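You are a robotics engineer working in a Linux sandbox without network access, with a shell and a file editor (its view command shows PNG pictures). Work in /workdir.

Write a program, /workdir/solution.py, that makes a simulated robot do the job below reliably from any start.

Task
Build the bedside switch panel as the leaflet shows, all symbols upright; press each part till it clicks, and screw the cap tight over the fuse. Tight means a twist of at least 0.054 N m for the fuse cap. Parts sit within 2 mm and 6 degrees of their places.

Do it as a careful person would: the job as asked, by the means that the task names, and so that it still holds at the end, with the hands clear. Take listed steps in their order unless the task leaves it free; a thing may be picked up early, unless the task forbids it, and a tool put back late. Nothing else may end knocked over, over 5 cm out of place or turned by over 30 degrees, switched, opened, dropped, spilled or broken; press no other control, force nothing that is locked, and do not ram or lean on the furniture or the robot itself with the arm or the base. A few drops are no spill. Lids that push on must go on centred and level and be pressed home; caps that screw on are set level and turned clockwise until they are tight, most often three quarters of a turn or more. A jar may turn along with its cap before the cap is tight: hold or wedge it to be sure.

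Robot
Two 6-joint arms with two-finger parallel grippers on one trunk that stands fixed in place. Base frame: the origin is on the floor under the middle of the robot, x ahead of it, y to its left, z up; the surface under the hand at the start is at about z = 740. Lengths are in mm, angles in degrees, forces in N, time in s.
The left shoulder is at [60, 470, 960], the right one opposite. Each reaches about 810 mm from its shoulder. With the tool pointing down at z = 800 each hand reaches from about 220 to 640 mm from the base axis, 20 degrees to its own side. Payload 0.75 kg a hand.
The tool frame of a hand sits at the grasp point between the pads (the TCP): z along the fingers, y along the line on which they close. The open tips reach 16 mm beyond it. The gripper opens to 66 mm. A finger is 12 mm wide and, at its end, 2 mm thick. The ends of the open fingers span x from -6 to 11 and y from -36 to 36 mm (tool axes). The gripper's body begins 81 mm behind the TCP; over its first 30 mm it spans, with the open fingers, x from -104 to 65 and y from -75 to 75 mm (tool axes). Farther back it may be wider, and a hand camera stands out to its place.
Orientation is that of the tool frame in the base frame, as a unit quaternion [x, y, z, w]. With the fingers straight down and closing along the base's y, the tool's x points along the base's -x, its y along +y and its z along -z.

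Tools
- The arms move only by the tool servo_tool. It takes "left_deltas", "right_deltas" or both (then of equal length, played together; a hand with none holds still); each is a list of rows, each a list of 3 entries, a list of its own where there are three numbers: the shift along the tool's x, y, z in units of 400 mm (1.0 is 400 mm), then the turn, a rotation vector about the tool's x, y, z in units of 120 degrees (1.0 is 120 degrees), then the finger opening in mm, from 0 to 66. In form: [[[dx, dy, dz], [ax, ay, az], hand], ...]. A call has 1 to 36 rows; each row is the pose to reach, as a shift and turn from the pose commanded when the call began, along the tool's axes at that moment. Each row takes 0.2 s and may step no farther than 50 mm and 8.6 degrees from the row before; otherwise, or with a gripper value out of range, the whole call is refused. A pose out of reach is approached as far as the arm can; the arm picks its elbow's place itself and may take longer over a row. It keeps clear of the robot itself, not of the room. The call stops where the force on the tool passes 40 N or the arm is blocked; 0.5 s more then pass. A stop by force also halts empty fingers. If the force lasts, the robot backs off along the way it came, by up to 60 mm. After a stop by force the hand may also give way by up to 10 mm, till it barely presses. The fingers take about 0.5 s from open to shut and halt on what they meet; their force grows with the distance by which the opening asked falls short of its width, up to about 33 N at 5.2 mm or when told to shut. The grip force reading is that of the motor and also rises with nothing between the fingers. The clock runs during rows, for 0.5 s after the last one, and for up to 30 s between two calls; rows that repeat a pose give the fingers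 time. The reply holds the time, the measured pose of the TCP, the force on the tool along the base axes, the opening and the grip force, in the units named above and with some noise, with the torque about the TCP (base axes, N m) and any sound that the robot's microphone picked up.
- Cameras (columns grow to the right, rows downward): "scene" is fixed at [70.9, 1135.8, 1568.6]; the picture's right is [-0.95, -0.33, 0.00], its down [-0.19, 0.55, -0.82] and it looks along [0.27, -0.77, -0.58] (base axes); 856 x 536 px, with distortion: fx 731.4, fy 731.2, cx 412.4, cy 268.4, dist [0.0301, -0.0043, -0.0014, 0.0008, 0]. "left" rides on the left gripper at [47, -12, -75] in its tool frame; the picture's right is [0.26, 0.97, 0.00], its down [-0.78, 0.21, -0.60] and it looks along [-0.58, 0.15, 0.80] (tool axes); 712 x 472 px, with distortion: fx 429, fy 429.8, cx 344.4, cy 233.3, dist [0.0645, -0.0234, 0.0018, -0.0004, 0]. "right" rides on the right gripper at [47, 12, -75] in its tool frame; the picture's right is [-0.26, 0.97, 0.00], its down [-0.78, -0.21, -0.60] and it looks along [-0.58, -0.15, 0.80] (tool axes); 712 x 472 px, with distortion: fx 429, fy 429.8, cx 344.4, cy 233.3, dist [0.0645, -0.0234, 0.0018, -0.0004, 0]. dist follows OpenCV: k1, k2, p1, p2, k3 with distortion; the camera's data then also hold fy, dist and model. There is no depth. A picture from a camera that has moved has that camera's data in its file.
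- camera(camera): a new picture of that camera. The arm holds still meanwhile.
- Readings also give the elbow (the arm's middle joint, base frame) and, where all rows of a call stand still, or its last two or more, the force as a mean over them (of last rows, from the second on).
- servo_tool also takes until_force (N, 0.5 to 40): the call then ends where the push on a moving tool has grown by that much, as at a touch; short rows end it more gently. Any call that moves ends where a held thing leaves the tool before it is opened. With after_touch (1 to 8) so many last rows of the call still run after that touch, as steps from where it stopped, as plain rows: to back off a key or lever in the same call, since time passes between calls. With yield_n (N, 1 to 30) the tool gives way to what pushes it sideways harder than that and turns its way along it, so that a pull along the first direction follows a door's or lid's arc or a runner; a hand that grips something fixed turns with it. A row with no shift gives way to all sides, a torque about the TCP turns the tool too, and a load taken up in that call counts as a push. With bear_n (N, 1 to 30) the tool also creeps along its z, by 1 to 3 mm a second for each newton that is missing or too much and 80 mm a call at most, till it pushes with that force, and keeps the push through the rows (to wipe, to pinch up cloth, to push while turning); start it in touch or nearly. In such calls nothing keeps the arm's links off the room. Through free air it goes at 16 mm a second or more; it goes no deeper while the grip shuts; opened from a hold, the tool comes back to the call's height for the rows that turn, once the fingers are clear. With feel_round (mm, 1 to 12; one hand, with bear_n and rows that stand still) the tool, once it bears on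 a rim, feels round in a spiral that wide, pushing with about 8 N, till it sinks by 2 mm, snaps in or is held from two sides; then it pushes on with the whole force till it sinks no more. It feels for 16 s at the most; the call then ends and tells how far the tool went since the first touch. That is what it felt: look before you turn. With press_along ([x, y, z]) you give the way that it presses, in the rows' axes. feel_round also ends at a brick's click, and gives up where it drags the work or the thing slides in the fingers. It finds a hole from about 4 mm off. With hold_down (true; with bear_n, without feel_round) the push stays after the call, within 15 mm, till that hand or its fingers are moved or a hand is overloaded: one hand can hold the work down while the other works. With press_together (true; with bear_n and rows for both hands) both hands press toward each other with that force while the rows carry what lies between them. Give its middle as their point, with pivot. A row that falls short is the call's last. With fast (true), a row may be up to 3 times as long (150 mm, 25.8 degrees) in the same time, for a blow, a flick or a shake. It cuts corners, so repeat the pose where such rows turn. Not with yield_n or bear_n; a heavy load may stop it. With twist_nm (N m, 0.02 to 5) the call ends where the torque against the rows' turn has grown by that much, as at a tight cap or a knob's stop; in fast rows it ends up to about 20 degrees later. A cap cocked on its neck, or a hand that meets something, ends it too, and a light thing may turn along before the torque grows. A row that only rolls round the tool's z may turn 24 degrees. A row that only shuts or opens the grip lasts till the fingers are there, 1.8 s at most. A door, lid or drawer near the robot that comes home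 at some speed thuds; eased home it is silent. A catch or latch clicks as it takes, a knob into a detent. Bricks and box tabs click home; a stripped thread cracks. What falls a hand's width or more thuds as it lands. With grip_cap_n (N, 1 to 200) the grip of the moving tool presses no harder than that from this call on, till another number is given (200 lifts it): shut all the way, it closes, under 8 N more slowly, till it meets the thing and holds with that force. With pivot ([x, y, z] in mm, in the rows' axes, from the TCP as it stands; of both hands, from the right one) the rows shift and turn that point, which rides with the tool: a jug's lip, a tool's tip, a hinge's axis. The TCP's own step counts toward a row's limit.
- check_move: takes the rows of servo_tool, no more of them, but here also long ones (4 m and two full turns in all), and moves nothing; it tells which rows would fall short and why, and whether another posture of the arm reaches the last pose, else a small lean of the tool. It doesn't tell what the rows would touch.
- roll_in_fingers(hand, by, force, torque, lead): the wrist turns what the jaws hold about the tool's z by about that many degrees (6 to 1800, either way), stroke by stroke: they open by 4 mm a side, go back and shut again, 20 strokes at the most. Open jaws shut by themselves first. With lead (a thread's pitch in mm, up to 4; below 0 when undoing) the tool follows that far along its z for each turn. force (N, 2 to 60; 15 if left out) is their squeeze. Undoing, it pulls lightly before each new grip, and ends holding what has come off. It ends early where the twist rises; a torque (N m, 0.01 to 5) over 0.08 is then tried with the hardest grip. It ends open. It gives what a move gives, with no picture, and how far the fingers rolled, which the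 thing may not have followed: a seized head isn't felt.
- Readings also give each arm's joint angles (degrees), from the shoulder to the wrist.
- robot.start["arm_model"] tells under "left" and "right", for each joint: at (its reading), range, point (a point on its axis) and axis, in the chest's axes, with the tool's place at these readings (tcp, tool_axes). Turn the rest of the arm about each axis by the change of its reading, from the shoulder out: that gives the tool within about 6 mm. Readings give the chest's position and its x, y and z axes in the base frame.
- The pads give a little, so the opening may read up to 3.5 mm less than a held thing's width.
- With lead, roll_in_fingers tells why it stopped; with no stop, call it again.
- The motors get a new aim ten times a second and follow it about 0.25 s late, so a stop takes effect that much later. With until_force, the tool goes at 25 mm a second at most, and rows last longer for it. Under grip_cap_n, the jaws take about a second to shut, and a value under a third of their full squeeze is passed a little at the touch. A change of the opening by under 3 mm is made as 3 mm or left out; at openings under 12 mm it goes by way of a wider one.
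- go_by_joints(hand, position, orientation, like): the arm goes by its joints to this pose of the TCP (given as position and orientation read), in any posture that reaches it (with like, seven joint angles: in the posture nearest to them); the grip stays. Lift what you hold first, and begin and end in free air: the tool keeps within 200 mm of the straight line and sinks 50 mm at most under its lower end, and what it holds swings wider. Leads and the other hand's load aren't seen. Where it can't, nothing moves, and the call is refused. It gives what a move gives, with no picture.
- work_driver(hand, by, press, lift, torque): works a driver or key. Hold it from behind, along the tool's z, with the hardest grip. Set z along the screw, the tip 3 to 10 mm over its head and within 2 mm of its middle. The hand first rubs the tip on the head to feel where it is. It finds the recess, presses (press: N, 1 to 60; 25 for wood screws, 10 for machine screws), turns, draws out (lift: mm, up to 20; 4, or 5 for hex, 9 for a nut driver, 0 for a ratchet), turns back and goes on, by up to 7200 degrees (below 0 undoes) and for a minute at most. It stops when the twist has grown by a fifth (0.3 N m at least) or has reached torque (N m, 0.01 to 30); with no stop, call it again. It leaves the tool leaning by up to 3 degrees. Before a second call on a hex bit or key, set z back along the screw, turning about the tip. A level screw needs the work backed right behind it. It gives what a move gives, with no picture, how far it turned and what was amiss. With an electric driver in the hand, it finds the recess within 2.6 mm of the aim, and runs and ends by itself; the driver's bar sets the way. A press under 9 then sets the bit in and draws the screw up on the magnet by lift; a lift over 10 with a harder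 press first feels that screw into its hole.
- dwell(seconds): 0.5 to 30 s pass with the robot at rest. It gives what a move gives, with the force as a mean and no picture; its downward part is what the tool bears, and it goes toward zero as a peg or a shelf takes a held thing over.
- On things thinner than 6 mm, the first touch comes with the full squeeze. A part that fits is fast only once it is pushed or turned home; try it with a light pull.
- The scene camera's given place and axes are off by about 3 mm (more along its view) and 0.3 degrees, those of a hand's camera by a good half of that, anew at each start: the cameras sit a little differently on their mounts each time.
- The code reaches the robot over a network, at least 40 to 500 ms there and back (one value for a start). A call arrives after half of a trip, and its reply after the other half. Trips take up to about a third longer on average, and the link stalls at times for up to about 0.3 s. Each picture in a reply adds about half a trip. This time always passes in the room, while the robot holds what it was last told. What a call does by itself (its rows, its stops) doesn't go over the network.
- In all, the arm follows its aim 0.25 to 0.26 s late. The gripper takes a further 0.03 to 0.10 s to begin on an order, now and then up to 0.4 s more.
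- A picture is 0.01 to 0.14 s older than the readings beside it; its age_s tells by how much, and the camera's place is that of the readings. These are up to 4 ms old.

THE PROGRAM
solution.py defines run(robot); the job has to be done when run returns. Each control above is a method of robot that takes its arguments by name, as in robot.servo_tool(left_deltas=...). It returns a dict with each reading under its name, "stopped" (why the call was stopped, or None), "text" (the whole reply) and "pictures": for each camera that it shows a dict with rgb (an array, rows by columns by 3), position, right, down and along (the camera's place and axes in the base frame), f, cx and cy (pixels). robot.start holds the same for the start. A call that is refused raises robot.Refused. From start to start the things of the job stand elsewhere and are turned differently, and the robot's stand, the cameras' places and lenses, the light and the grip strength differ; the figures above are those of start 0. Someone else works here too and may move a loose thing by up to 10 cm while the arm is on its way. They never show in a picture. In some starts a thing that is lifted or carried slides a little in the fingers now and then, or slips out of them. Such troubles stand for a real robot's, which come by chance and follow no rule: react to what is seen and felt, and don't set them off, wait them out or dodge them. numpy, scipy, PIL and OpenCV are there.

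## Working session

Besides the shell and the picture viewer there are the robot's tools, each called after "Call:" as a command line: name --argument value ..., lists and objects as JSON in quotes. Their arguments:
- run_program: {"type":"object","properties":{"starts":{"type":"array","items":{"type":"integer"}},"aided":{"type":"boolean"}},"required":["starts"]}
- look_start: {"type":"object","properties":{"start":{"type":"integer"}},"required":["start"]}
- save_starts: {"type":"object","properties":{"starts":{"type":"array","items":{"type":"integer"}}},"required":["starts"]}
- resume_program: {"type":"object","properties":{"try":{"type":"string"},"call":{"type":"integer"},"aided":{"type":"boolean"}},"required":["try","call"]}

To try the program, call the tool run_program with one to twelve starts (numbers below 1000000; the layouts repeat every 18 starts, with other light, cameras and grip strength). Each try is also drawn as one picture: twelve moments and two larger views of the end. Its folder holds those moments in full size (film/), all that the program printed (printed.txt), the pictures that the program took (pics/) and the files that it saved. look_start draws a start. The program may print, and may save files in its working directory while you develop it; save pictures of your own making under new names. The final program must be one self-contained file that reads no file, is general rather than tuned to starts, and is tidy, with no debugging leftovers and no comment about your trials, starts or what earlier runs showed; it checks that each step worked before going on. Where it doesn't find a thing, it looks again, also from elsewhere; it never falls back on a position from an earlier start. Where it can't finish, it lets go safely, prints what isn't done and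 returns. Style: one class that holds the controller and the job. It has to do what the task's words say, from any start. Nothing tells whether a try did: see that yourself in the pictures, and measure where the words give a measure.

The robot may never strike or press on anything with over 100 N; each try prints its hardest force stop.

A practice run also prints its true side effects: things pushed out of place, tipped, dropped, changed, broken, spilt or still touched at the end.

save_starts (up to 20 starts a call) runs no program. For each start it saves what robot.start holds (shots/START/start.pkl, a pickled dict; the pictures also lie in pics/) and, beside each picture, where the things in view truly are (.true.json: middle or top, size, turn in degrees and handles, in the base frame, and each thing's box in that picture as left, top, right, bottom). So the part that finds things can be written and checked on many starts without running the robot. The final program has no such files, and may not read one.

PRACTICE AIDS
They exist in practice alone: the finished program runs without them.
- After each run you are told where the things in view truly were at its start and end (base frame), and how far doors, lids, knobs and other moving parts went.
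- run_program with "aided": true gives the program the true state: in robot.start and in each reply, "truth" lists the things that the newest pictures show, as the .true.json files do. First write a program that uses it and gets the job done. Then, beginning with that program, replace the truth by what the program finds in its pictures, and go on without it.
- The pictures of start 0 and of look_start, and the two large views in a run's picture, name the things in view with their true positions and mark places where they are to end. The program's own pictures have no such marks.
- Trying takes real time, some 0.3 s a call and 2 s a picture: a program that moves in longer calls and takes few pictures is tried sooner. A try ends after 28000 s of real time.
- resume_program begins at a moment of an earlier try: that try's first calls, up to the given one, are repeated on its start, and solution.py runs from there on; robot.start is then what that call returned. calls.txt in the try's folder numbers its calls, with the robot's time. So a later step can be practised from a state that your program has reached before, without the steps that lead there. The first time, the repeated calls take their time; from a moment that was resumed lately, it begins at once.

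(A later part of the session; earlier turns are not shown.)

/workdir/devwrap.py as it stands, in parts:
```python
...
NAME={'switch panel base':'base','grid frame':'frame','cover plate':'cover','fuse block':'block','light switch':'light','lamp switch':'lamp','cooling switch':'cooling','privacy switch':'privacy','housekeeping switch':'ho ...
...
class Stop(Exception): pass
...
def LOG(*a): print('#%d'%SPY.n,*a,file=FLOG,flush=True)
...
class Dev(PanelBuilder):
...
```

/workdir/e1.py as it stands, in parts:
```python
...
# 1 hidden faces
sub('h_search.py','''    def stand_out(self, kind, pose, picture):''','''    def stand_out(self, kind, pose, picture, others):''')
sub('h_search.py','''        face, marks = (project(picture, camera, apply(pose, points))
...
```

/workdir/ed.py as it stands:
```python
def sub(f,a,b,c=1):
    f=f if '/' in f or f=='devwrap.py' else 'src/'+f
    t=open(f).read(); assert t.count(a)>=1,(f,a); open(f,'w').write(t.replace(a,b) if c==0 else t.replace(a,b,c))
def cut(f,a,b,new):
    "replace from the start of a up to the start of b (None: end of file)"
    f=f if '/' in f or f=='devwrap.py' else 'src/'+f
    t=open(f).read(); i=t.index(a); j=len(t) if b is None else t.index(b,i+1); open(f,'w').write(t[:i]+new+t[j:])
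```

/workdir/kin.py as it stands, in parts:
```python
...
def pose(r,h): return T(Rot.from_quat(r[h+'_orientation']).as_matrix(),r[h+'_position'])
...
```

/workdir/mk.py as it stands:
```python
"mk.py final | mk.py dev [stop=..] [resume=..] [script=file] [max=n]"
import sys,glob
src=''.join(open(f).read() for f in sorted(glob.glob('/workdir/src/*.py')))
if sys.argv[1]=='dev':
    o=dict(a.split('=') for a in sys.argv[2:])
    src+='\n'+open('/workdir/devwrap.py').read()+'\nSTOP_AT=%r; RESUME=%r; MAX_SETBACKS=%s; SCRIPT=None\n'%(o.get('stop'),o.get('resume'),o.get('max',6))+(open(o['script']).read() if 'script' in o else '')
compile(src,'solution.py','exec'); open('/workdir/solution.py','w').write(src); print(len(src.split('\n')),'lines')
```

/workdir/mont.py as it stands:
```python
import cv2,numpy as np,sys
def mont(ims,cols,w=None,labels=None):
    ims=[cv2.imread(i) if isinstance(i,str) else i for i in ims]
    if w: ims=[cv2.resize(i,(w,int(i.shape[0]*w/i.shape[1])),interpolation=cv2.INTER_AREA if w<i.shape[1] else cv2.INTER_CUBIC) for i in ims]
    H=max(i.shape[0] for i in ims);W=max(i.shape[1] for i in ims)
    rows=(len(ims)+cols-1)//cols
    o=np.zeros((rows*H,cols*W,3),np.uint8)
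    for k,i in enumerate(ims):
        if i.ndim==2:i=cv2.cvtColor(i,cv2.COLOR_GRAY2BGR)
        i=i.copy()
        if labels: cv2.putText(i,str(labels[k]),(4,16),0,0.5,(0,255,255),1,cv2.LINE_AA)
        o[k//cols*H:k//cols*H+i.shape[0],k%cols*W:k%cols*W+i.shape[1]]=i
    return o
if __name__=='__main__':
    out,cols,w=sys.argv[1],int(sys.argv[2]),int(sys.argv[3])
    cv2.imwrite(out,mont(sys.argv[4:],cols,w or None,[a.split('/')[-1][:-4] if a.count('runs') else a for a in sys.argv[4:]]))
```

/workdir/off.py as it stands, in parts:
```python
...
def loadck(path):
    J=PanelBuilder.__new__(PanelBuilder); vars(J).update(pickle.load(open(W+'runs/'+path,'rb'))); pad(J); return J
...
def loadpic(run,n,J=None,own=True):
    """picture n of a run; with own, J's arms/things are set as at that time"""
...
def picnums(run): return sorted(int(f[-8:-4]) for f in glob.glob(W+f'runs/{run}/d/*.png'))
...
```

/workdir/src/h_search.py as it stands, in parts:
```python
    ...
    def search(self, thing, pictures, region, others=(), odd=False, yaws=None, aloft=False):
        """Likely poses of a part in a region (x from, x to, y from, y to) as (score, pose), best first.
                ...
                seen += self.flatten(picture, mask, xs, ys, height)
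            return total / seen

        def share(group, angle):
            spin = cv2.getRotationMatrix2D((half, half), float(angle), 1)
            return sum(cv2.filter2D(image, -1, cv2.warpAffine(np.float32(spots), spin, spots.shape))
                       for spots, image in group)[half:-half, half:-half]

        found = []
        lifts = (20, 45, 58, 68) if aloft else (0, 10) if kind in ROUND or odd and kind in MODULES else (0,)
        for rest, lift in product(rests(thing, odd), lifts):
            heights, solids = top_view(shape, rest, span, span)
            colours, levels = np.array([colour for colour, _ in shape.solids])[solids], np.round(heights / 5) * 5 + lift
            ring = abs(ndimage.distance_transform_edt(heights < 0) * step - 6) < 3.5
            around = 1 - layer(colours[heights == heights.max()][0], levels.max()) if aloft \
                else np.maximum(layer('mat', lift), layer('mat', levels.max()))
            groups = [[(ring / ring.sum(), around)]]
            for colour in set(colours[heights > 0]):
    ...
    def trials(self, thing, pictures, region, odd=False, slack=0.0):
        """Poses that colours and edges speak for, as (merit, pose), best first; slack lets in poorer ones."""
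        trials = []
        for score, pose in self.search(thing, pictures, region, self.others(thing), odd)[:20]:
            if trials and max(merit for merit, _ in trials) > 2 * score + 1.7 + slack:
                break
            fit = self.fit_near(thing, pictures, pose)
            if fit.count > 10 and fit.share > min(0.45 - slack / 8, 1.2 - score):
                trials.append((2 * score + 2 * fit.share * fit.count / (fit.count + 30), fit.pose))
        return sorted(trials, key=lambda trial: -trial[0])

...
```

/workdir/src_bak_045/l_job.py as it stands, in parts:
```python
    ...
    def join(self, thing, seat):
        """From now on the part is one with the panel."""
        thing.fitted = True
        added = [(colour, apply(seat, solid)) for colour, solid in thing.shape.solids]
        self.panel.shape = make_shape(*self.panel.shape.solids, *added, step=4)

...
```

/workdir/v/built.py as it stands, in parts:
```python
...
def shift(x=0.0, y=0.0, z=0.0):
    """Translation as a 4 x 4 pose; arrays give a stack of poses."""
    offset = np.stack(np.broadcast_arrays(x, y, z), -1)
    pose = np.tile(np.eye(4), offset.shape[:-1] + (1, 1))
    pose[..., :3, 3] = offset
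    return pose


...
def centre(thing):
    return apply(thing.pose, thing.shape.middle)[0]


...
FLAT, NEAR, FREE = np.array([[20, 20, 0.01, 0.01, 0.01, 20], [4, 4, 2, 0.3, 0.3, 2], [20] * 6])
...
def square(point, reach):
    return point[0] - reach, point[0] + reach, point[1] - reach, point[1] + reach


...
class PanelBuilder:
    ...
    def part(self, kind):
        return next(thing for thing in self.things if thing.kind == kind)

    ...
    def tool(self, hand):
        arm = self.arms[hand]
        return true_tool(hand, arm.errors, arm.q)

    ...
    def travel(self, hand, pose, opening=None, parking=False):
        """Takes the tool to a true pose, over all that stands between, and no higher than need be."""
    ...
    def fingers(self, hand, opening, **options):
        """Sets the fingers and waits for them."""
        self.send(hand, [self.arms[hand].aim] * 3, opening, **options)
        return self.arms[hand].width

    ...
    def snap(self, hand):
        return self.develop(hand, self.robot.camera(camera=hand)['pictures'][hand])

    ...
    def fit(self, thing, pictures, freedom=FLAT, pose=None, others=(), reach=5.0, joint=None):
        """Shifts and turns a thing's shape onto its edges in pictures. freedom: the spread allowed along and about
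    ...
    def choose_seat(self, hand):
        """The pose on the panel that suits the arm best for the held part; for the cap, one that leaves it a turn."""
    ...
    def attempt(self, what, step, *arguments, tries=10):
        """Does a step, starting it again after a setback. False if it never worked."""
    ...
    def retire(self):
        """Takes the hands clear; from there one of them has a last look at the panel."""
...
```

```bash
cd /workdir && cat src/d_0init.py src/d_motion.py src/e_look.py src/f_fit.py src/i_map.py
```

```text
class PanelBuilder:
    """Controller and job."""

    def __init__(self, robot):
        self.robot, self.random = robot, np.random.default_rng(0)
        self.snaps = self.pops = 0  # how often a part was heard to click home and to spring loose
        self.arms = {hand: Record(errors=0 * ERROR_SPREAD, opening=66.0, held=None, parked=False, barred=[], missed=[])
                     for hand in SIDE}
        self.note(robot.start)
        for hand, arm in self.arms.items():
            arm.mount = inv(arm.read) @ given_camera(robot.start['pictures'][hand])
            self.lose_aim(hand)
        self.panel, self.block = new_thing('base'), new_thing('block')
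        self.parts = [new_thing(kind, seat) for kind, seat in LEAFLET]
        self.things = [self.panel, self.block, *self.parts]
        self.clutter = stamp([]) + 80  # how high unknown things may stand
        self.mat = stamp([]) > 0  # where things may be put down
        self.brim = np.inf  # the y from which on the table may be pale
        self.lane = stamp([]) > 0  # what has to stay free for the base to pass
        self.sightings = []  # of big parts, on which the arms are calibrated
        self.moored = False  # whether the base has come to where it is worked on
        self.setbacks = 0  # in the present step; the more there were, the more its plans vary
        self.blocked = None  # a part for which no grip was free
        self.seen = None  # the panel's pose as the working arm last saw it, that arm's errors included
        self.berth = None  # where the panel is to go, till it is there

    def part(self, kind):
        return next(thing for thing in self.things if thing.kind == kind)

    # ------------------------------------------------------------ moving

    def note(self, reply):
        """Takes in the readings of a reply."""
        self.reply = reply
        sounds = ' '.join(re.findall('heard: .*', reply['text']))
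        self.snaps += sounds.count('snap') + sounds.count('click')
        self.pops += sounds.count('pop')
        for hand, arm in self.arms.items():
            pose = shift(*reply[hand + '_position'])
            pose[:3, :3] = Rotation.from_quat(reply[hand + '_orientation']).as_matrix()
            arm.read, arm.q = pose, inverse(hand, pose)
            arm.width, arm.force = reply[hand + '_gripper_width'], np.array(reply[hand + '_contact_force'])
            arm.twist = -pose[:3, 2] @ reply[hand + '_wrist_torque']
            if arm.held:
                arm.held.pose = self.tool(hand) @ inv(arm.grip)

    @staticmethod
    def other(hand):
        return 'left' if hand == 'right' else 'right'

    def tool(self, hand):
        arm = self.arms[hand]
        return true_tool(hand, arm.errors, arm.q)

    def angles(self, hand, pose):
        return read_angles(hand, self.arms[hand].errors, pose)

    def send(self, hand, aims, opening=None, **options):
        """Plays aims (poses as the robot reads them) in rows that it accepts. False if it was stopped."""
        arm = self.arms[hand]
        arm.opening = arm.opening if opening is None else float(opening)
        poses = []
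        for last, aim in zip([arm.aim] + aims, aims):
            poses += list(line(last, aim, 48, 8.3))
        while poses:
            now, poses = poses[:36], poses[36:]
            steps = to_vector(inv(arm.aim) @ np.array(now))
            rows = [[(step[:3] / 400).tolist(), (step[3:] / 120).tolist(), arm.opening] for step in steps]
            self.note(self.robot.servo_tool(**{hand + '_deltas': rows}, **options))
            arm.aim = now[-1]
            short = re.findall(r'out of reach.*?row (\d+)', self.reply['text'])
            arm.barred += [inverse(hand, now[int(row) - 1]) for row in short]
            halted = self.reply['stopped'] or short
            if halted:
                self.lose_aim(hand)
            if arm.held and arm.width < 0.6 * arm.hold - 0.5:
                arm.held.fallen, arm.held.checked, arm.held = True, False, None
                raise Setback('it slipped out of the fingers')
            if halted:
                return False
        return True

    def lose_aim(self, hand):
        """After a stop the robot's aim is about where the arm stands; the next moves will tell better."""
        arm = self.arms[hand]
        arm.aim, arm.doubt = arm.read, 1.0

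    def follow(self, hand, path, opening=None, push=None, **options):
        """Moves through joint angles, leading each joint by its lag and by what it takes to push with some force."""
        arm = self.arms[hand]
        aims, before, q, way = [], arm.q, arm.q, 0
        for goal, force in zip(path, np.broadcast_to(0 if push is None else push, (len(path), 3))):
            sag, band = joint_lag(goal)
            way = np.clip(way + (goal - q) / 0.12, -1, 1)
            aims.append(forward(hand, goal + sag + band * way + JOINT_GIVE * (levers(hand, goal) @ force)))
            q = goal
        if not self.send(hand, aims, opening, **options):
            return False
        if push is not None:
            arm.doubt = 1.0
        elif abs(arm.force[2]) < 12:
            aim = inverse(hand, arm.aim)
            gap = arm.q - (np.clip(before, aim - sag - band, aim - sag + band) if len(path) == 1 else q)
            arm.aim = forward(hand, aim + (arm.doubt if abs(gap).max() < 1 else 0.9) * gap)
            arm.doubt = max(0.3, arm.doubt * 0.65)
        return True

    def wiggle(self, hand, pose, down, across):
        """Pushes down at a pose while a sideways force goes round twice and dies away."""
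        angles, sizes = np.arange(16) * np.pi / 4, across * np.interp(range(16), (0, 2, 10, 15), (0, 1, 1, 0))
        forces = np.c_[sizes * np.cos(angles), sizes * np.sin(angles), np.full(16, -down)]
        return self.follow(hand, [self.angles(hand, pose)] * 16, push=forces)

    def slide(self, hand, pose, opening=None, step=25, **options):
        """Moves the tool straight to a true pose."""
        path = self.angles(hand, line(self.tool(hand), pose, step))
        if np.isnan(path).any():
            raise Setback('that is out of reach')
        return self.follow(hand, path, opening, **options)

    def travel(self, hand, pose, opening=None, parking=False):
        """Takes the tool to a true pose, over all that stands between, and no higher than need be."""
        arm, start = self.arms[hand], self.tool(hand)
        if not parking and not self.arms[self.other(hand)].parked:
            self.park(self.other(hand))
        arm.parked, opening = parking, None if arm.held else opening
        heights = spread(self.terrain(arm.held).heights, 20)
        points = [BODY_POINTS, finger_points(arm.width), finger_points(arm.opening if opening is None else opening)]
        points = np.vstack(points + ([apply(inv(arm.grip), foot_points(arm.held.shape))] if arm.held else []))
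        mid = between(start, pose, 0.5)[:3, 3]
        inward = tool_at(shoulder(hand) + 400 * unit((mid - shoulder(hand)) * [1, 1, 0]) - 60 * Z, 180)
        for via, level in product(([], [inward]), TABLE + np.arange(0, 200, 15)):
            stops = [shift(z=max(0, level - end[2, 3])) @ end for end in [start, *via, pose]]
            way = np.vstack([self.sweep(hand, *pair) for pair in zip(stops, stops[1:])])
            if (self.room(hand, way) > -4).all() and lowest(way, points, heights).min() > 4:
                break
        else:
            raise Setback('there is no free way')
        path = [line(start, stops[0], 20), way, line(stops[-1], pose, 15)]
        path = [leg for leg, last in zip(path, (start, None, stops[-1])) if last is None or apart(last, leg[-1])[0] > 1]
        if not self.follow(hand, self.angles(hand, np.vstack(path)), opening):
            raise Setback('the arm was stopped on its way')

    def sweep(self, hand, start, goal):
        """Poses from one to another with all joints turning evenly and the height changing evenly."""
        ends, errors = self.angles(hand, np.array([start, goal])), self.arms[hand].errors
        if np.isnan(ends).any():
            return goal[None] * np.nan
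        way = forward(hand, np.linspace(*ends, 21))
        distance, angle = apart(way[:-1], way[1:])
        count = int(20 * max(distance.max() / 36, angle.max() / 7.6)) + 2
        way = true_tool(hand, errors, np.linspace(*ends, count))
        way[:, 2, 3] = np.linspace(start[2, 3], goal[2, 3], count)
        return way[1:]

    def park(self, hand):
        """Takes a hand out of the way of the other."""
        self.travel(hand, tool_at([330, SIDE[hand] * 520, 980], 180), 66, parking=True)

    def settle(self, hand, pose, within=1.0, tries=4, **options):
        """Slides to a pose and corrects till the fingertips are that near it. False if they land on something."""
        for _ in range(tries):
            if not self.slide(hand, pose, **options) or self.miss(hand, pose)[2] > 4.5:
                return False
            if norm(self.miss(hand, pose) * [1, 1, 0.7]) < within:
                break
        return True

    def miss(self, hand, tool):
        """How far the fingertips are from where they would be with the tool at this pose."""
        return ((self.tool(hand) - tool) @ [0, 0, TIP, 1])[:3]

    def fingers(self, hand, opening, **options):
        """Sets the fingers and waits for them."""
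        self.send(hand, [self.arms[hand].aim] * 3, opening, **options)
        return self.arms[hand].width

    # ------------------------------------------------------------ pictures

    def camera(self, picture):
        """True pose of the camera that took a picture."""
        arm = self.arms[picture.hand]
        return true_tool(picture.hand, arm.errors, picture.q) @ arm.mount @ from_vector(arm.errors[12:])

    def snap(self, hand):
        return self.develop(hand, self.robot.camera(camera=hand)['pictures'][hand])

    def develop(self, hand, shot):
        """A picture freed of distortion, with a mask of what the fingers leave to be seen."""
        lens = np.array([[shot['f'], 0, shot['cx']], [0, shot['fy'], shot['cy']], [0, 0, 1]])
        rgb = cv2.undistort(np.float32(shot['rgb']) + 1, lens, np.array(shot['dist']))
        tone = np.float16(tones(rgb))
        picture = Record(hand=hand, lens=lens, rgb=np.uint8(blur(rgb, 0.6) * 0.996), tone=tone)
        packed = cache(lambda colour: cv2.dilate(np.uint8(255 * likeness(np.float32(tone), colour)), np.ones((3, 3))))
        picture.likes = lambda colour: packed(colour) / np.float32(255)
        picture.mask = cv2.erode(np.float32(rgb[..., 0] > 0.99), np.ones((9, 9)), borderValue=0)
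        arm = self.arms[hand]
        picture.q = inverse(hand, given_camera(shot) @ inv(arm.mount))
        for solid, side in product(FINGER, (-1, 1)):
            corners = project(picture, arm.mount @ from_vector(arm.errors[12:]),
                              (solid + arm.width / 2 * Y) * [1, side, 1])
            cv2.fillConvexPoly(picture.mask, cv2.convexHull(np.int32(corners)), 0)
        if not arm.held:
            picture.mask = cv2.erode(picture.mask, np.ones((21, 21)))
        return picture

    def look(self, hand, point, distance, bearing=None, lean=-10):
        """A picture of a point from about this distance, bearing and lean; None if the arm can't take one."""
        arm = self.arms[hand]
        bearings, leans = (grid.ravel() for grid in np.meshgrid(np.arange(0, 360, 15), np.arange(-30, 31, 10)))
        sight = apply(arm.mount, np.array([0, -0.25, 0.97]) * distance)[0]
        poses = tool_at(point, bearings, leans) @ shift(*(TIP * Z - sight))
        cost = self.effort(hand, poses, 66, self.terrain(), 20) + abs(leans - lean) / 30
        cost += abs(self.angles(hand, poses) - arm.q).sum(-1) / 300 if bearing is None \
            else abs(wrap(bearings - bearing)) / 40
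        if not np.isfinite(cost).any():
            return None
        self.travel(hand, poses[np.nanargmin(cost)], 66)
        picture = self.snap(hand)
        if arm.held:
            picture.mask *= 1 - self.covered(picture, [arm.held])
        return picture

    def survey(self, hand, skew=0):
        """Pictures of a hand's half of the table."""
        side = SIDE[hand]
        pictures = [self.look(hand, [x, side * y, TABLE], 340, 180 + side * (skew - (470 - y) / 12)) for x, y in SURVEY]
        return [picture for picture in pictures if picture]

    def views(self, hand, point, distance, turns):
        """Pictures of a point from several sides, given as turns from the way that the arm comes, and leans."""
        way = shoulder(hand) - point
        pictures = [self.look(hand, point, distance, np.degrees(np.arctan2(way[1], way[0])) + angle, lean)
                    for angle, lean in turns]
        return [picture for picture in pictures if picture]

    # ------------------------------------------------------------ fitting shapes to edges

    def seen_edges(self, picture, camera, thing, pose, others=()):
        """Indices of the edge points of a thing that nothing known hides from the camera."""
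        shape = thing.shape
        ways = unit((inv(pose) @ camera)[:3, 3] - shape.points)
        facing = np.einsum('nfk,nk->nf', shape.faces, ways) > 0.03
        rounded = (shape.faces[:, 0] * shape.faces[:, 1]).sum(-1) > 0.6
        index = np.nonzero((~rounded | (facing[:, 0] != facing[:, 1]))
                           & shows(picture, project(picture, camera, apply(pose, shape.points))))[0]
        for planes, place in [(shape.planes, pose)] + [(other.shape.planes, other.pose) for other in others]:
            move = inv(place) @ pose
            hits = cast(planes, apply(move, shape.points[index]), ways[index] @ move[:3, :3].T, 0.15)
            index = index[np.isinf(hits).all(1)]
        return index

    def match_edges(self, picture, camera, shape, pose, index, reach, hub):
        """For edge points: how a small move of the thing about a hub shifts each across its edge, how far off the
        picture has that edge (pixels), and how distinct it is there."""
        points = apply(pose, shape.points[index])
        at = project(picture, camera, points)
        along = unit(project(picture, camera, points + 0.1 * shape.along[index] @ pose[:3, :3].T) - at)
        across = along @ [[0, 1], [-1, 0]]
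        rates = np.stack([((project(picture, camera, points + 0.01 * axis) - at) * across).sum(-1) / 0.01
                          for axis in (X, Y, Z)], -1)
        rates = np.c_[rates, np.radians(np.cross(points - hub, rates))]
        steps = np.arange(-int(2.5 * reach) - 3, int(2.5 * reach) + 3.1, 0.5)
        profile = sum(sample(picture.rgb, at[:, None] + steps[:, None] * across[:, None] + k * along[:, None])
                      for k in (-2, 0, 2)) / 3
        slope = norm(profile[:, 2:] - profile[:, :-2], axis=-1)
        low, peak, high, steps = slope[:, :-2], slope[:, 1:-1], slope[:, 2:], steps[2:-2]
        merit = (peak > low) * (peak >= high) * peak / (peak + 8) * np.exp(-0.3 * (steps / reach) ** 2)
        best = np.arange(len(at)), merit.argmax(1)
        low, peak, high = low[best], peak[best], high[best]
        offset = steps[best[1]] + np.clip(0.25 * (low - high) / np.minimum(low - 2 * peak + high, -1e-6), -1, 1)
        return rates, offset, (merit[best] > 0) * peak ** 2 / (peak ** 2 + 36)

    def fit(self, thing, pictures, freedom=FLAT, pose=None, others=(), reach=5.0, joint=None):
        """Shifts and turns a thing's shape onto its edges in pictures. freedom: the spread allowed along and about
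        x, y and z, or the axes of a joint on the thing. Gives the pose, the share of edges met, their number and
        the fit's stiffness."""
        pose = start = thing.pose if pose is None else pose
        pivot, axes = (0 * Z, np.eye(3)) if joint is None else (joint[:3, 3], (pose @ joint)[:3, :3])
        axes = np.kron(np.eye(2), axes)
        cameras, stiff = [self.camera(picture) for picture in pictures], axes / np.square(freedom) @ axes.T
        for count, reach in enumerate(np.geomspace(reach, 1, 9)):
            if count in (0, 5):
                seen = [self.seen_edges(p, c, thing, pose, others) for p, c in zip(pictures, cameras)]
            hub = apply(pose, pivot)[0]
            parts = [self.match_edges(p, c, thing.shape, pose, index, reach, hub)
                     for p, c, index in zip(pictures, cameras, seen) if len(index)]
            if not parts:
                return Record(pose=start, share=0.0, count=0, stiff=stiff)
            rates, offset, weight = (np.concatenate(part) for part in zip(*parts))
            gone = np.r_[hub - apply(start, pivot)[0], to_vector(pose @ inv(start))[3:]]
            step = np.zeros(6)
            for _ in range(4):
                pull = rates.T * weight / (1 + ((offset - rates @ step) / (0.6 * reach)) ** 2) / (2 * reach ** 2)
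                step = np.linalg.solve(pull @ rates + stiff, pull @ offset - stiff @ gone)
            pose = shift(*hub) @ from_vector(step) @ shift(*-hub) @ pose
        return Record(pose=pose, share=(weight * (abs(offset) < 1.2)).mean(), count=len(weight), stiff=pull @ rates)

    # ------------------------------------------------------------ free room and reach

    def find_brim(self, pictures):
        """Where, on the left, the green mat gives way to the pale table beside it."""
        xs = np.arange(*AREA[:2], 10)
        mat = np.max([self.flatten(p, p.likes('mat') * p.mask, xs, MAP_Y, 0) > 0.3 for p in pictures], 0)
        return MAP_Y[mat.mean(0) > 0.3].max() - 25

    def carve(self, pictures, blocked=()):
        """Lowers the bound on the height of unknown things wherever a picture sees past it to the table.
        Things on the next table can look like table, so there it comes all the way down only round blocked parts."""
        known, near = self.others(None), spread(stamp(blocked), 60) > 0
        for picture in pictures:
            hidden, white = cv2.dilate(self.covered(picture, known), np.ones((9, 9))), picture.likes('white') > 0.2
            mat = fill(np.maximum(hidden, picture.likes('mat') > 0.3), 5) * picture.mask
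            table, bare = (fill(np.maximum(image, white), 15) * picture.mask for image in (mat, hidden))
            self.mat |= (self.flatten(picture, mat, MAP_X, MAP_Y, 0) > 0.5) & (MAP_Y < self.brim + 45)
            for height in range(0, 80, 8):
                on_mat, on_table, on_bare = (self.flatten(picture, image, MAP_X, MAP_Y, height) > 0.5
                                             for image in (mat, table, bare))
                free = on_mat | on_table & (MAP_Y > self.brim)
                free &= (MAP_Y < self.brim + 55) | (height > 45) | near & on_bare
                self.clutter[free] = np.minimum(self.clutter[free], height)
        self.clutter[:(self.mat.mean(1) > 0.3).argmax() + 4] = 0  # the table ends where the mat does
        self.clutter = ndimage.grey_opening(self.clutter, 5)  # a speck is no thing

    def strays(self, hand):
        """Looks whether something lies in the base's lane that is not known to be there."""
        seen, free = np.zeros((2, *self.lane.shape))
        for picture in self.views(hand, self.berth[:3, 3], 340, ((-40, -10), (40, -10))):
            mask = picture.mask * (1 - cv2.dilate(self.covered(picture, self.others(None)), np.ones((21, 21))))
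            seen += self.flatten(picture, mask, MAP_X, MAP_Y, 0)
            free += self.flatten(picture, mask * (likeness(picture.tone, 'mat', 1) > 0.2), MAP_X, MAP_Y, 0)
        odd = (seen > 0.9) & (free < 0.3) & self.lane & (self.mat.mean(1) > 0.3)[:, None]
        return ndimage.binary_erosion(odd, np.ones((5, 5))).any()

    def terrain(self, without=None, among=None):
        """Maps of how high things stand: as they are, and spread by a finger's and by a hand's margin, which shrinks
        after setbacks. Of the known things they hold all but one, or those given."""
        leaflet = np.float32(np.clip(2.5 * (MAP_X - 750), 0, 300))[:, None]
        heights = np.maximum(np.maximum(self.clutter, leaflet), stamp(self.others(without) if among is None else among))
        return Record(heights=heights, near=spread(heights, 5), wide=spread(heights, 20 if self.setbacks < 2 else 9))

    def room(self, hand, poses):
        """By about how many degrees the arm stays within its bounds at these poses; below zero where it can't."""
        q = self.angles(hand, poses)
        room = np.minimum(q - JOINT_RANGE[0], JOINT_RANGE[1] - q).min(-1)
        for barred in self.arms[hand].barred:
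            room = np.minimum(room, np.nan_to_num(abs(q - barred).max(-1), nan=99) - 7)
        return np.nan_to_num(np.minimum(room, (body_gap(hand, forward(hand, q)) - 14) / 1.5), nan=-99)

    def effort(self, hand, poses, openings=None, terrain=None, margin=0.0):
        """How awkward each tool pose is for an arm: inf if it is out of reach or, given a terrain, blocked."""
        lean = np.degrees(np.arccos(np.clip(-poses[..., 2, 2], -1, 1)))
        cost = np.where(lean < 50, (lean / 70) ** 2, np.inf)
        if terrain:
            for opening in np.unique(openings):
                some = np.isfinite(cost) & (openings == opening)
                body = lowest(poses[some], BODY_POINTS, terrain.wide) - margin
                tight, near = (lowest(poses[some], finger_points(opening), heights) - margin
                               for heights in (terrain.heights, terrain.near))
                cost[some] += np.where((body > 6) & (tight > 1), np.exp(-body.clip(0) / 12) + 0.6 * (near < 1), np.inf)
        some = np.isfinite(cost)
        room = np.minimum(self.room(hand, poses[some]), self.room(hand, shift(z=50) @ poses[some]) + 3)
        cost[some] += np.where(room > 2, 1.5 * np.exp(-room.clip(0) / 9), np.inf)
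        return cost
```

```bash
cd /workdir && cp -r src src_bak_082 && grep -h "observe fuse" runs/079*/log.txt runs/080*/log.txt runs/081*/log.txt runs/082*/log.txt | cut -c1-170 | head -90
```

```text
#698   observe fuse True 0.76/76 [352.5 23.1 68.1] y55.3 t94.6  moved 1.2 2.6 | true fuse d=[4.4 2.8 0.1] y-35 t90 z804.0
#713   observe fuse True 0.67/74 [407.3 221.2 2.6] y-101.2 t90.0  moved 5.6 1.2 | true fuse d=[3.7 4.4 -0.4] y-12 t90 z739.0
#774   observe fuse True 0.67/73 [344.6 241.1 2.6] y-138.5 t90.0  moved 0.9 1.5 | true fuse d=[4.0 3.4 -0.4] y-51 t90 z739.0
#705   observe fuse False 0.57/146 [334.5 -133.3 10.0] y10.5 t0.0  moved 0.0 0.0 | true knob d=[4.5 16.7 5.5] y110 t0 z750.0
#709   observe fuse False 0.33/152 [237.7 -142.9 -0.0] y1.8 t0.0  moved 0.0 0.0 | true knob d=[-92.3 7.1 -4.5] y110 t0 z750.0
#714   observe fuse False 0.41/152 [238.2 16.8 -0.0] y-33.1 t0.0  moved 0.0 0.0 | true holder d=[-63.8 -9.2 -42.5] y-95 t0 z777.0
#718   observe fuse True 0.47/150 [236.8 90.6 2.6] y90.5 t90.0  moved 6.2 113.1 | true privacy d=[-70.1 8.1 -52.4] y-95 t0 z777.0
#724   observe fuse True 0.48/224 [236.1 69.9 2.6] y90.5 t90.0  moved 20.7 0.0 | true housekeeping d=[-67.8 9.4 -52.4] y-95 t0 z777.0
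#730   observe fuse True 0.49/226 [236.3 46.4 2.6] y90.2 t90.0  moved 23.6 0.2 | true holder d=[-65.6 7.9 -52.4] y-95 t0 z777.0
#736   observe fuse False 0.36/229 [236.3 46.4 2.6] y90.2 t90.0  moved 0.0 0.0 | true holder d=[-65.6 7.9 -52.4] y-95 t0 z777.0
#747   observe fuse False 0.40/152 [237.1 -85.8 2.6] y90.4 t90.0  moved 0.0 0.0 | true knob d=[-92.8 51.7 -14.4] y110 t0 z750.0
#751   observe fuse True 0.77/139 [229.1 -66.1 -0.0] y-12.9 t0.0  moved 22.3 11.8 | true holder d=[-72.9 -92.1 -42.5] y-95 t0 z777.0
#768   observe fuse False 0.40/145 [323.7 -145.4 10.0] y0.6 t0.0  moved 0.0 0.0 | true knob d=[-6.3 4.6 5.5] y110 t0 z750.0
#772   observe fuse False 0.36/152 [232.7 -189.6 2.6] y90.8 t90.0  moved 0.0 0.0 | true block d=[-100.1 -37.1 -2.4] y-95 t0 z740.0
#777   observe fuse False 0.39/148 [237.4 18.7 -0.0] y-22.3 t0.0  moved 0.0 0.0 | true holder d=[-64.6 -7.3 -42.5] y-95 t0 z777.0
#782   observe fuse True 0.47/54 [254.2 -15.6 -0.0] y5.8 t0.0  moved 21.3 11.4 | true holder d=[-47.8 -41.6 -42.5] y-95 t0 z777.0
#693   observe fuse True 0.72/143 [333.5 -66.1 -0.0] y1.1 t0.0  moved 0.1 34.9 | true fuse d=[5.5 2.9 -0.5] y-121 t0 z740.0
#695   observe fuse True 0.69/75 [333.1 -65.9 -0.0] y-17.9 t0.0  moved 0.4 3.3 | true fuse d=[5.1 3.1 -0.5] y-121 t0 z740.0
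#727   observe fuse False 0.35/154 [238.6 -71.6 2.6] y90.0 t90.0  moved 0.0 0.0 | true knob d=[-96.4 70.9 -14.4] y106 t0 z750.0
#789   observe fuse False 0.37/144 [400.5 -497.7 -0.0] y-1.3 t0.0  moved 0.0 0.0 | true knob d=[65.5 -342.7 -4.5] y106 t0 z750.0
#793   observe fuse True 0.40/143 [394.5 -496.5 0.0] y2.2 t0.0  moved 24.1 1.6 | true knob d=[59.5 -341.5 -4.5] y106 t0 z750.0
#795   observe fuse True 0.37/74 [417.3 -511.5 -0.0] y-1.7 t0.0  moved 27.3 29.7 | true knob d=[82.3 -356.5 -4.5] y106 t0 z750.0
#801   observe fuse False 0.33/218 [417.3 -511.5 -0.0] y18.7 t0.0  moved 0.0 0.0 | true knob d=[82.3 -356.5 -4.5] y106 t0 z750.0
#811   observe fuse True 0.51/152 [496.9 -494.0 2.6] y1.2 t90.0  moved 22.9 88.9 | true knob d=[149.4 -339.2 -14.4] y106 t0 z750.0
#821   observe fuse True 0.53/226 [496.6 -492.9 2.6] y4.2 t90.0  moved 1.1 3.0 | true knob d=[149.1 -338.8 -14.4] y106 t0 z750.0
#831   observe fuse True 0.52/226 [496.8 -492.8 2.6] y4.3 t90.0  moved 0.3 0.2 | true knob d=[149.4 -338.7 -14.4] y106 t0 z750.0
```

```bash
cd /workdir && cat off.py && cat an51.py && cat sm.py && cat show.py
```

```text
"offline helpers"
import sys,pickle,time,glob,json
import numpy as np
W='/workdir/'
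def build(extra=''):
    fs=sorted(glob.glob(W+'src/*.py')); out=''
    for f in fs:
        t=open(f).read()
        if t.startswith('    #') and 'class PanelBuilder' not in out: out+='\nclass PanelBuilder:\n'
        out+=t
    return out
exec(compile(build(),'built','exec'))
open(W+'v/built.py','w').write(build())
np.set_printoptions(suppress=True,linewidth=200,precision=2)
from mont import mont
NAME={'switch panel base':'base','grid frame':'frame','cover plate':'cover','fuse block':'block','light switch':'light','lamp switch':'lamp','cooling switch':'cooling','privacy switch':'privacy','housekeeping switch':'housekeeping','charger module':'charger','socket module':'socket','fuse holder':'holder','fan regulator':'regulator','regulator knob':'knob','fuse cap':'cap','fuse':'fuse'}
def pose_of(t):
    k=NAME[t['name']]; c=SHAPES[k].corners
    R=turn('z',t['yaw'])@turn('y',-t['tilt'])
    return shift(*t['centre'])@R@shift(z=-t['size'][2]/2) if t['tilt']>10 else shift(*t['centre'][:2],t['foot_top_z'][0])@R
def true_things(i):
    import truth as T
    ts=T.truth(i%18)
    for f in glob.glob(W+'runs/011_start%d/log.pkl'%(i%18)):
        for e in pickle.load(open(f,'rb')):
            for t in e['truth']:
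                if not any(o['name']==t['name'] and norm(np.subtract(o['centre'],t['centre']))<15 for o in ts): ts.append(t)
    return [Record(kind=NAME[t['name']],pose=pose_of(t),t=t) for t in ts if t['name'] in NAME]
def draw(J,p,things,cam=None,s=1):
    cam=J.camera(p) if cam is None else cam
    im=cv2.resize(np.clip(p.rgb[...,::-1],0,255).astype(np.uint8),None,fx=s,fy=s,interpolation=cv2.INTER_CUBIC).copy()
    for t in things:
        i=J.seen_edges(p,cam,t,t.pose,[])
        for u in project(p,cam,apply(t.pose,t.shape.points[i])): cv2.circle(im,tuple(np.round(((u+.5)*s-.5)*16).astype(int)),10,(255,0,255),-1,cv2.LINE_AA,4)
    c,_=cv2.findContours(cv2.resize(p.mask,None,fx=s,fy=s).astype(np.uint8),cv2.RETR_LIST,cv2.CHAIN_APPROX_SIMPLE); cv2.drawContours(im,c,-1,(0,255,255))
    return im
def survey(i,run='011'):
    start=pickle.load(open(W+f'shots/{i}/start.pkl','rb')); J=PanelBuilder(Record(start=start)); ps=[]
    for e in pickle.load(open(W+f'runs/{run}_start{i}/log.pkl','rb')):
        J.note(e['r']); ps.append(J.develop(e['h'],dict(e['pic'],rgb=cv2.imread(W+f'runs/{run}_start{i}/'+e['file'])[...,::-1])))
    return J,ps,start
COL={'mat':(60,110,60),'dark':(90,40,90),'black':(40,40,40),'slate':(200,140,110),'grey':(170,170,170),'steel':(200,200,120),'white':(255,255,255),'gold':(0,140,200),'wood':(130,180,230),'brown':(30,60,130),'red':(0,0,255),'yellow':(0,255,255),'green':(0,255,0),'blue':(255,0,0)}
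def classes(p):
    L=np.array([likeness(p.tone,c) for c in COL]); k=L.argmax(0); m=L.max(0)[...,None]
    return np.uint8((np.array(list(COL.values()))[k]*m+(1-m)*[255,0,255])*p.mask[...,None])

def loadck(path):
    J=PanelBuilder.__new__(PanelBuilder); vars(J).update(pickle.load(open(W+'runs/'+path,'rb'))); pad(J); return J
def pad(J):
    for a in J.arms.values():
        vars(a).setdefault('missed',[])
        if len(a.errors)==16: a.errors=np.insert(a.errors,10,[0,0])
def loadpic(run,n,J=None,own=True):
    """picture n of a run; with own, J's arms/things are set as at that time"""
    e=pickle.load(open(W+f'runs/{run}/d/{n:04d}.pkl','rb'))
    if J is None: J=PanelBuilder.__new__(PanelBuilder); own=True
    if own:
        J.things=[Record(shape=SHAPES[t.kind],**vars(t)) for t in e['things']]; J.panel,J.block,*J.parts=J.things
        J.arms=e['arms']; pad(J)
        for a in J.arms.values(): a.held=J.things[a.held] if isinstance(a.held,int) and not isinstance(a.held,bool) else None
    else: J.arms[e['hand']].width=e['arms'][e['hand']].width
    p=J.develop(e['hand'],dict(e['shot'],rgb=cv2.imread(W+f'runs/{run}/d/{n:04d}.png')[...,::-1])); p.n=n; p.truth=e['truth']
    return J,p
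def picnums(run): return sorted(int(f[-8:-4]) for f in glob.glob(W+f'runs/{run}/d/*.png'))
def rebuild(J):
    """panel shape with the fitted parts"""
    for t in J.parts:
        if t.fitted: J.join(t,t.seat)
    for h,a in J.arms.items():
        if a.held is not None: a.held.pose=J.tool(h)@inv(a.grip)
def drawfit(J,p,t,pose,others=(),s=2,im=None,col=(255,0,255)):
    cam=J.camera(p)
    if im is None: im=cv2.resize(np.clip(p.rgb[...,::-1],0,255).astype(np.uint8),None,fx=s,fy=s,interpolation=cv2.INTER_CUBIC).copy()
    i=J.seen_edges(p,cam,t,pose,others)
    for u in project(p,cam,apply(pose,t.shape.points[i])): cv2.circle(im,tuple(np.round(((u+.5)*s-.5)*16).astype(int)),20,col,-1,cv2.LINE_AA,4)
    return im
def mapim(J,without=None):
    T=J.terrain(without); h=T.heights; im=cv2.applyColorMap(np.uint8(np.clip(h*3,0,255)),cv2.COLORMAP_JET); im[h==0]=(60,60,60); im[(h==0)&J.mat]=(60,110,60)
    im=im[:270,60:-60][::-1,::-1]; return cv2.resize(im,None,fx=2,fy=2,interpolation=cv2.INTER_NEAREST)
from off import *
K=loadck('078_start53/ck_679.pkl'); print('edge',MAP_X[(K.mat.mean(1)>0.3).argmax()])
for run,ns in (('080_start53',[713]),('080_start53',[774]),('081_start53',[697,699,701]),('081_start53',[716,718]),('081_start53',[749,751]),('081_start53',[780,782])):
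    ns=[n for n in ns if n in picnums(run)]
    J,p=loadpic(run,ns[0]); ps=[p]+[loadpic(run,n,J,False)[1] for n in ns[1:]]; J.brim=K.brim; J.panel.shape=K.panel.shape
    t=J.part('fuse'); c=centre(t) if t.pose is not None else np.array([300,0,0])
    print(run,ns,[(round(float(s),2),q[:3,3].round().tolist(),'%.2f'%J.fit_near(t,ps,q).share) for s,q in J.search(t,ps,square(c,60 if t.pose is not None else 150),J.others(t),True)[:4]])
"sm.py run...: one-line story of each run"
import sys,re,glob
for pat in sys.argv[1:]:
  for d in sorted(glob.glob('/workdir/runs/'+pat+'*')):
    out=[]; last=None; L=open(d+'/log.txt').read().split('\n'); takes=0; F=0
    for i,l in enumerate(L):
        m=re.match(r'#(\d+) +(.*)',l)
        if not m: continue
        n,t=m.groups()
        if t.startswith('==== take'): out.append('+')
        elif t.startswith('===='): out.append(' %s@%s'%(t.split()[1][:5],n))
        elif t.startswith('heard'):
            f=re.search(r'F \[\S+ \S+ (\S+)\] w (\S+)',L[i+1]); out.append('(%s%s)'%(t[7:].replace('snap',''),'%.0f%s'%(float(f[1]),'p'*(float(f[2])<1)) if f else ''))
        elif t.startswith('STOPPED'): out.append('[STOP@%s]'%n)
        elif t.startswith('!!'): out.append('[!%s@%s]'%(t.split('Setback:')[-1].strip()[:28],n))
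        elif t.startswith('CRASH'): out.append('[CRASH@%s]'%n)
        elif t.startswith('observe') and ' False ' in t: out.append('[gone %s@%s]'%(t.split()[1][:5],n))
        elif t.startswith('drag'): pass
    print(d.split('/')[-1]+':',''.join(out),re.findall(r'real \d+ sim \d+',L[-2])[:1])
"show.py run n1 n2 ...: pictures with believed outlines -> v/m.png"
from off import *
run=sys.argv[1]; fs=[]
for n in sys.argv[2:]:
    raw=n.endswith('r'); n=int(n.rstrip('r'))
    J,p=loadpic(run,n)
    for a_h,a in J.arms.items():
        if a.held is not None: a.held.pose=J.tool(a_h)@inv(a.grip)
    for t in J.parts:
        if t.fitted: t.pose=J.panel.pose@t.seat
    im=draw(J,p,[] if raw else [t for t in J.things if t.pose is not None]); fs.append('v/%d.png'%n); cv2.imwrite(fs[-1],im)
import subprocess; subprocess.run(['python3','mont.py','v/m.png',str(min(len(fs),3 if len(fs)!=4 else 2)),'712' if len(fs) in(1,2,4) else '600']+fs)
```

```bash
cd /workdir && python3 - <<'E'
from ed import *
sub('h_search.py',"""            if fit.count > 10 and fit.share > min(0.45 - slack / 8, 1.2 - score):""","""            least = 0.58 - slack / 3 if thing.kind == 'fuse' else min(0.45 - slack / 8, 1.2 - score)
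            if fit.count > 10 and fit.share > least:""")
E
cat > an52.py <<'E'
from off import *
K=loadck('078_start53/ck_679.pkl')
run='082_start53'; ns=[n for n in picnums(run) if 703<=n<=717]; print(ns)
J,p=loadpic(run,ns[-1]); ps=[loadpic(run,n,J,False)[1] for n in ns[-6:]]; J.brim=K.brim; J.panel.shape=K.panel.shape
t=J.part('fuse'); print([x for x in p.truth if x['name']=='fuse'], J.panel.pose[:3,3])
middle=centre(J.panel)+25*Z
for s,q in J.search(t,ps,square(middle,106),odd=True,aloft=True)[:12]:
    f=J.fit(t,ps,FREE,q,[J.panel],reach=10); f=J.fit(t,ps,FREE,f.pose,[J.panel])
    print('%.2f'%s,q[:3,3].round(),q[2,2].round(1),'%.2f/%d'%(f.share,f.count),f.pose[:3,3].round())
for z in (60,64,68):
  for d in ((0,0),(4,3)):
    q=shift(339+d[0],60+d[1],740+z); f=J.fit(t,ps,FREE,q,[J.panel],reach=10); f=J.fit(t,ps,FREE,f.pose,[J.panel]); print('true','%.2f/%d'%(f.share,f.count),f.pose[:3,3].round())
E
python3 an52.py; python3 show.py 082_start53 $(python3 -c "
import glob
print(' '.join(str(n)+'r' for n in sorted(int(f[-8:-4]) for f in glob.glob('runs/082_start53/d/*.png')) if 704<=n<=716))" | cut -d' ' -f1-6)
```

```text
[703, 706, 708, 710, 712, 714, 716]
[{'name': 'fuse', 'centre': [339.0, 60.0, 817.0], 'size': [5.0, 5.0, 25.0], 'yaw': -122.0, 'tilt': 0, 'foot_top_z': [804.0, 829.0]}] [347.26  81.27 740.  ]
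0.77 [239.  59. 763.] 0.0 0.76/28 [242.  61. 758.]
0.77 [251.  85. 760.] 1.0 0.57/22 [244.  94. 757.]
0.75 [242.  68. 785.] 1.0 0.33/130 [239.  71. 784.]
0.75 [406. 141. 785.] 1.0 0.92/46 [412. 141. 783.]
0.75 [333. 107. 785.] 1.0 0.49/56 [336. 108. 783.]
0.74 [314.  52. 785.] 1.0 0.62/94 [320.  55. 787.]
0.74 [315.  73. 785.] 1.0 0.64/88 [316.  69. 786.]
0.73 [311. 159. 760.] 1.0 0.00/0 [311. 159. 760.]
0.72 [337. 147. 785.] 1.0 0.70/50 [339. 147. 783.]
0.72 [395.  13. 785.] 1.0 0.59/118 [380.  22. 793.]
0.72 [284. 133. 798.] 1.0 0.26/189 [291. 130. 806.]
0.71 [367. 145. 785.] 1.0 0.81/75 [361. 149. 788.]
true 0.40/353 [336.  63. 799.]
true 0.79/444 [344.  63. 804.]
true 0.43/406 [336.  62. 803.]
true 0.79/445 [344.  63. 804.]
true 0.50/445 [339.  62. 809.]
true 0.79/445 [344.  63. 804.]
```

View /workdir/v/m.png

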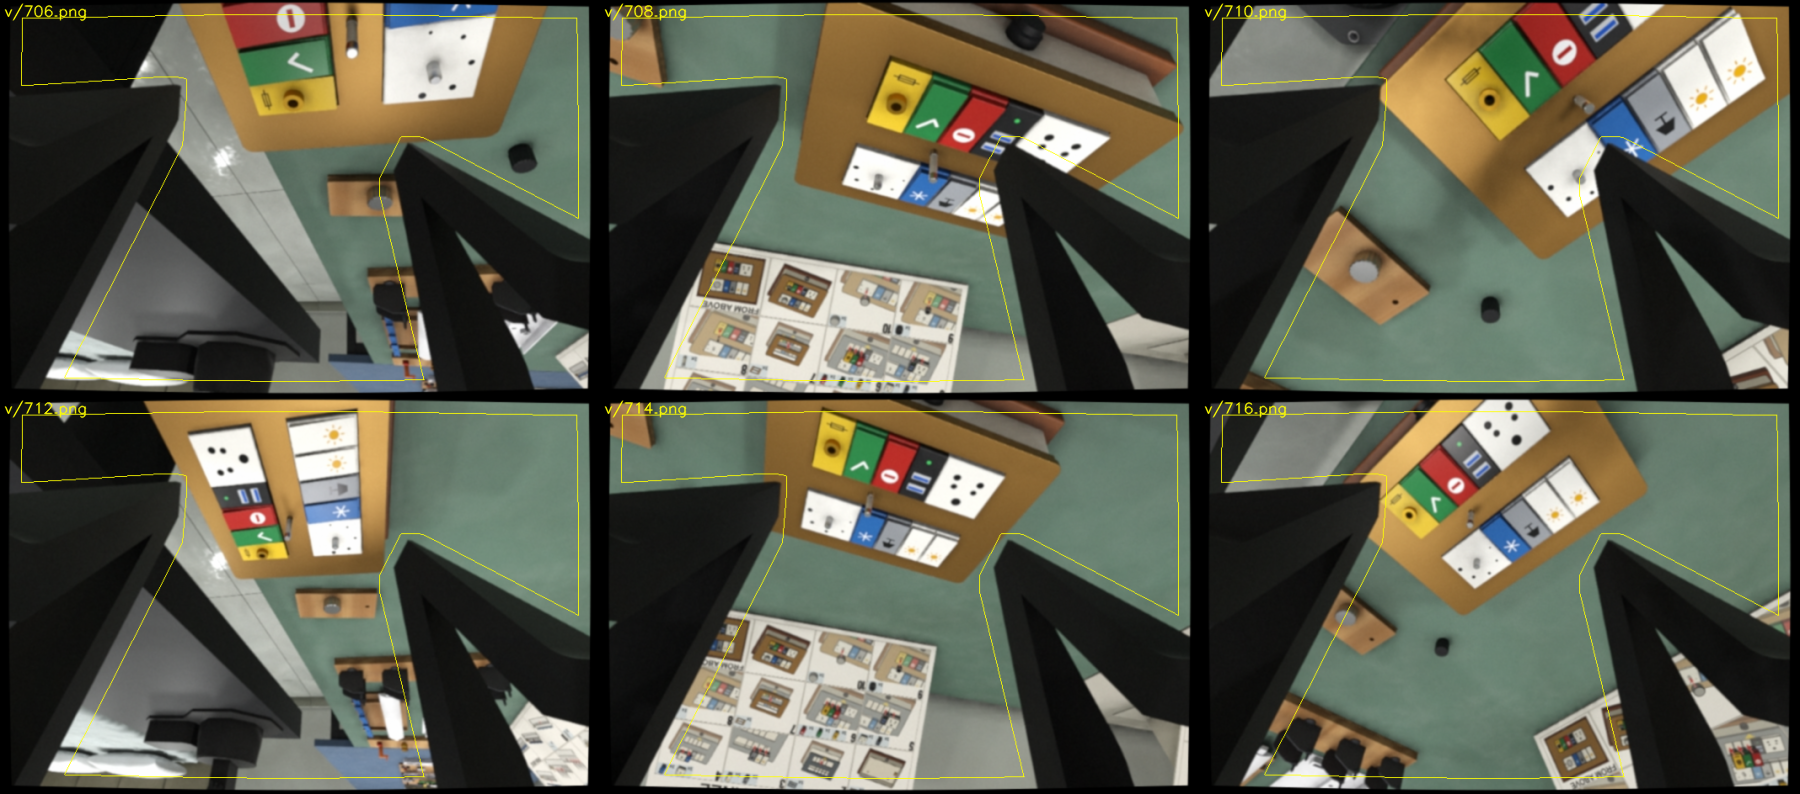

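```bash
cd /workdir && python3 - <<'E'
from ed import *
sub('h_search.py',"""        found = []
        lifts = (20, 45, 58, 68) if aloft else""","""        found, decks = [], (65,) if self.part('cover').fitted else (20, 45, 58, 68)
        lifts = decks if aloft else""")
E
python3 an52.py; cat > s1.py <<'E'
REAL=Dev.insert
def dropping(s,t,h):
    xy,z=s.drop; a=s.arms[h]; seat=s.choose_seat(h).copy(); seat[:3,3]=[*xy,z]
    s.travel(h,s.panel.pose@seat@a.grip); t.pose=s.tool(h)@inv(a.grip); a.held=None; t.fallen,t.checked=True,False
    s.fingers(h,66); s.fingers(h,66); s.snap(h); LOG('#### DROPPED',t.kind,s.drop,[x for x in SPY.truth if NAME.get(x['name'])==t.kind])
def drops(J,kind,L):
    t=[p for p in J.parts if p.kind==kind and not p.fitted][0]; Dev.insert=dropping
    for J.drop in L:
        J.nset=0
        if not J.attempt(kind,J.install,t,tries=6): LOG('#### FAILED'); raise Stop()
    Dev.insert=REAL; J.nset=0
    if not J.attempt(kind,J.install,t,tries=6): LOG('#### FAILED'); raise Stop()
def SCRIPT(J):
    t=J.part('fuse'); h=[h for h,a in J.arms.items() if a.held][0]; t.pose=J.tool(h)@inv(J.arms[h].grip)
    J.drop=((20,0),70); dropping(J,t,h)
    drops(J,'fuse',[])
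    drops(J,'cap',[((56,-20),90),((0,0),85)])
    drops(J,'knob',[((45,35),90),((-20,-10),85)])
    J.retire()
E
python3 mk.py dev resume=078_start53/ck_679.pkl script=s1.py
```

```text
[703, 706, 708, 710, 712, 714, 716]
[{'name': 'fuse', 'centre': [339.0, 60.0, 817.0], 'size': [5.0, 5.0, 25.0], 'yaw': -122.0, 'tilt': 0, 'foot_top_z': [804.0, 829.0]}] [347.26  81.27 740.  ]
0.75 [342.  63. 805.] 1.0 0.80/444 [344.  63. 804.]
0.74 [384. 144. 808.] 0.0 0.70/176 [386. 143. 808.]
0.73 [390. 143. 808.] 0.0 0.74/173 [391. 143. 808.]
0.72 [336. 151. 808.] 0.0 0.77/134 [338. 150. 805.]
0.72 [332. 105. 808.] 0.0 0.77/64 [335. 109. 804.]
0.71 [280. 130. 805.] 1.0 0.24/180 [273. 131. 807.]
0.70 [398.  14. 808.] 0.0 0.73/284 [397.  12. 807.]
0.70 [397.  54. 808.] 0.0 0.74/231 [400.  53. 807.]
0.70 [380.  53. 808.] 0.0 0.73/230 [382.  57. 808.]
0.69 [376.  15. 808.] 0.0 0.70/302 [378.  13. 807.]
0.69 [317. 149. 808.] 0.0 0.57/124 [323. 148. 808.]
0.68 [279. 115. 805.] 1.0 0.30/207 [268. 112. 804.]
true 0.40/353 [336.  63. 799.]
true 0.79/444 [344.  63. 804.]
true 0.43/406 [336.  62. 803.]
true 0.79/445 [344.  63. 804.]
true 0.50/445 [339.  62. 809.]
true 0.79/445 [344.  63. 804.]
2312 lines
```

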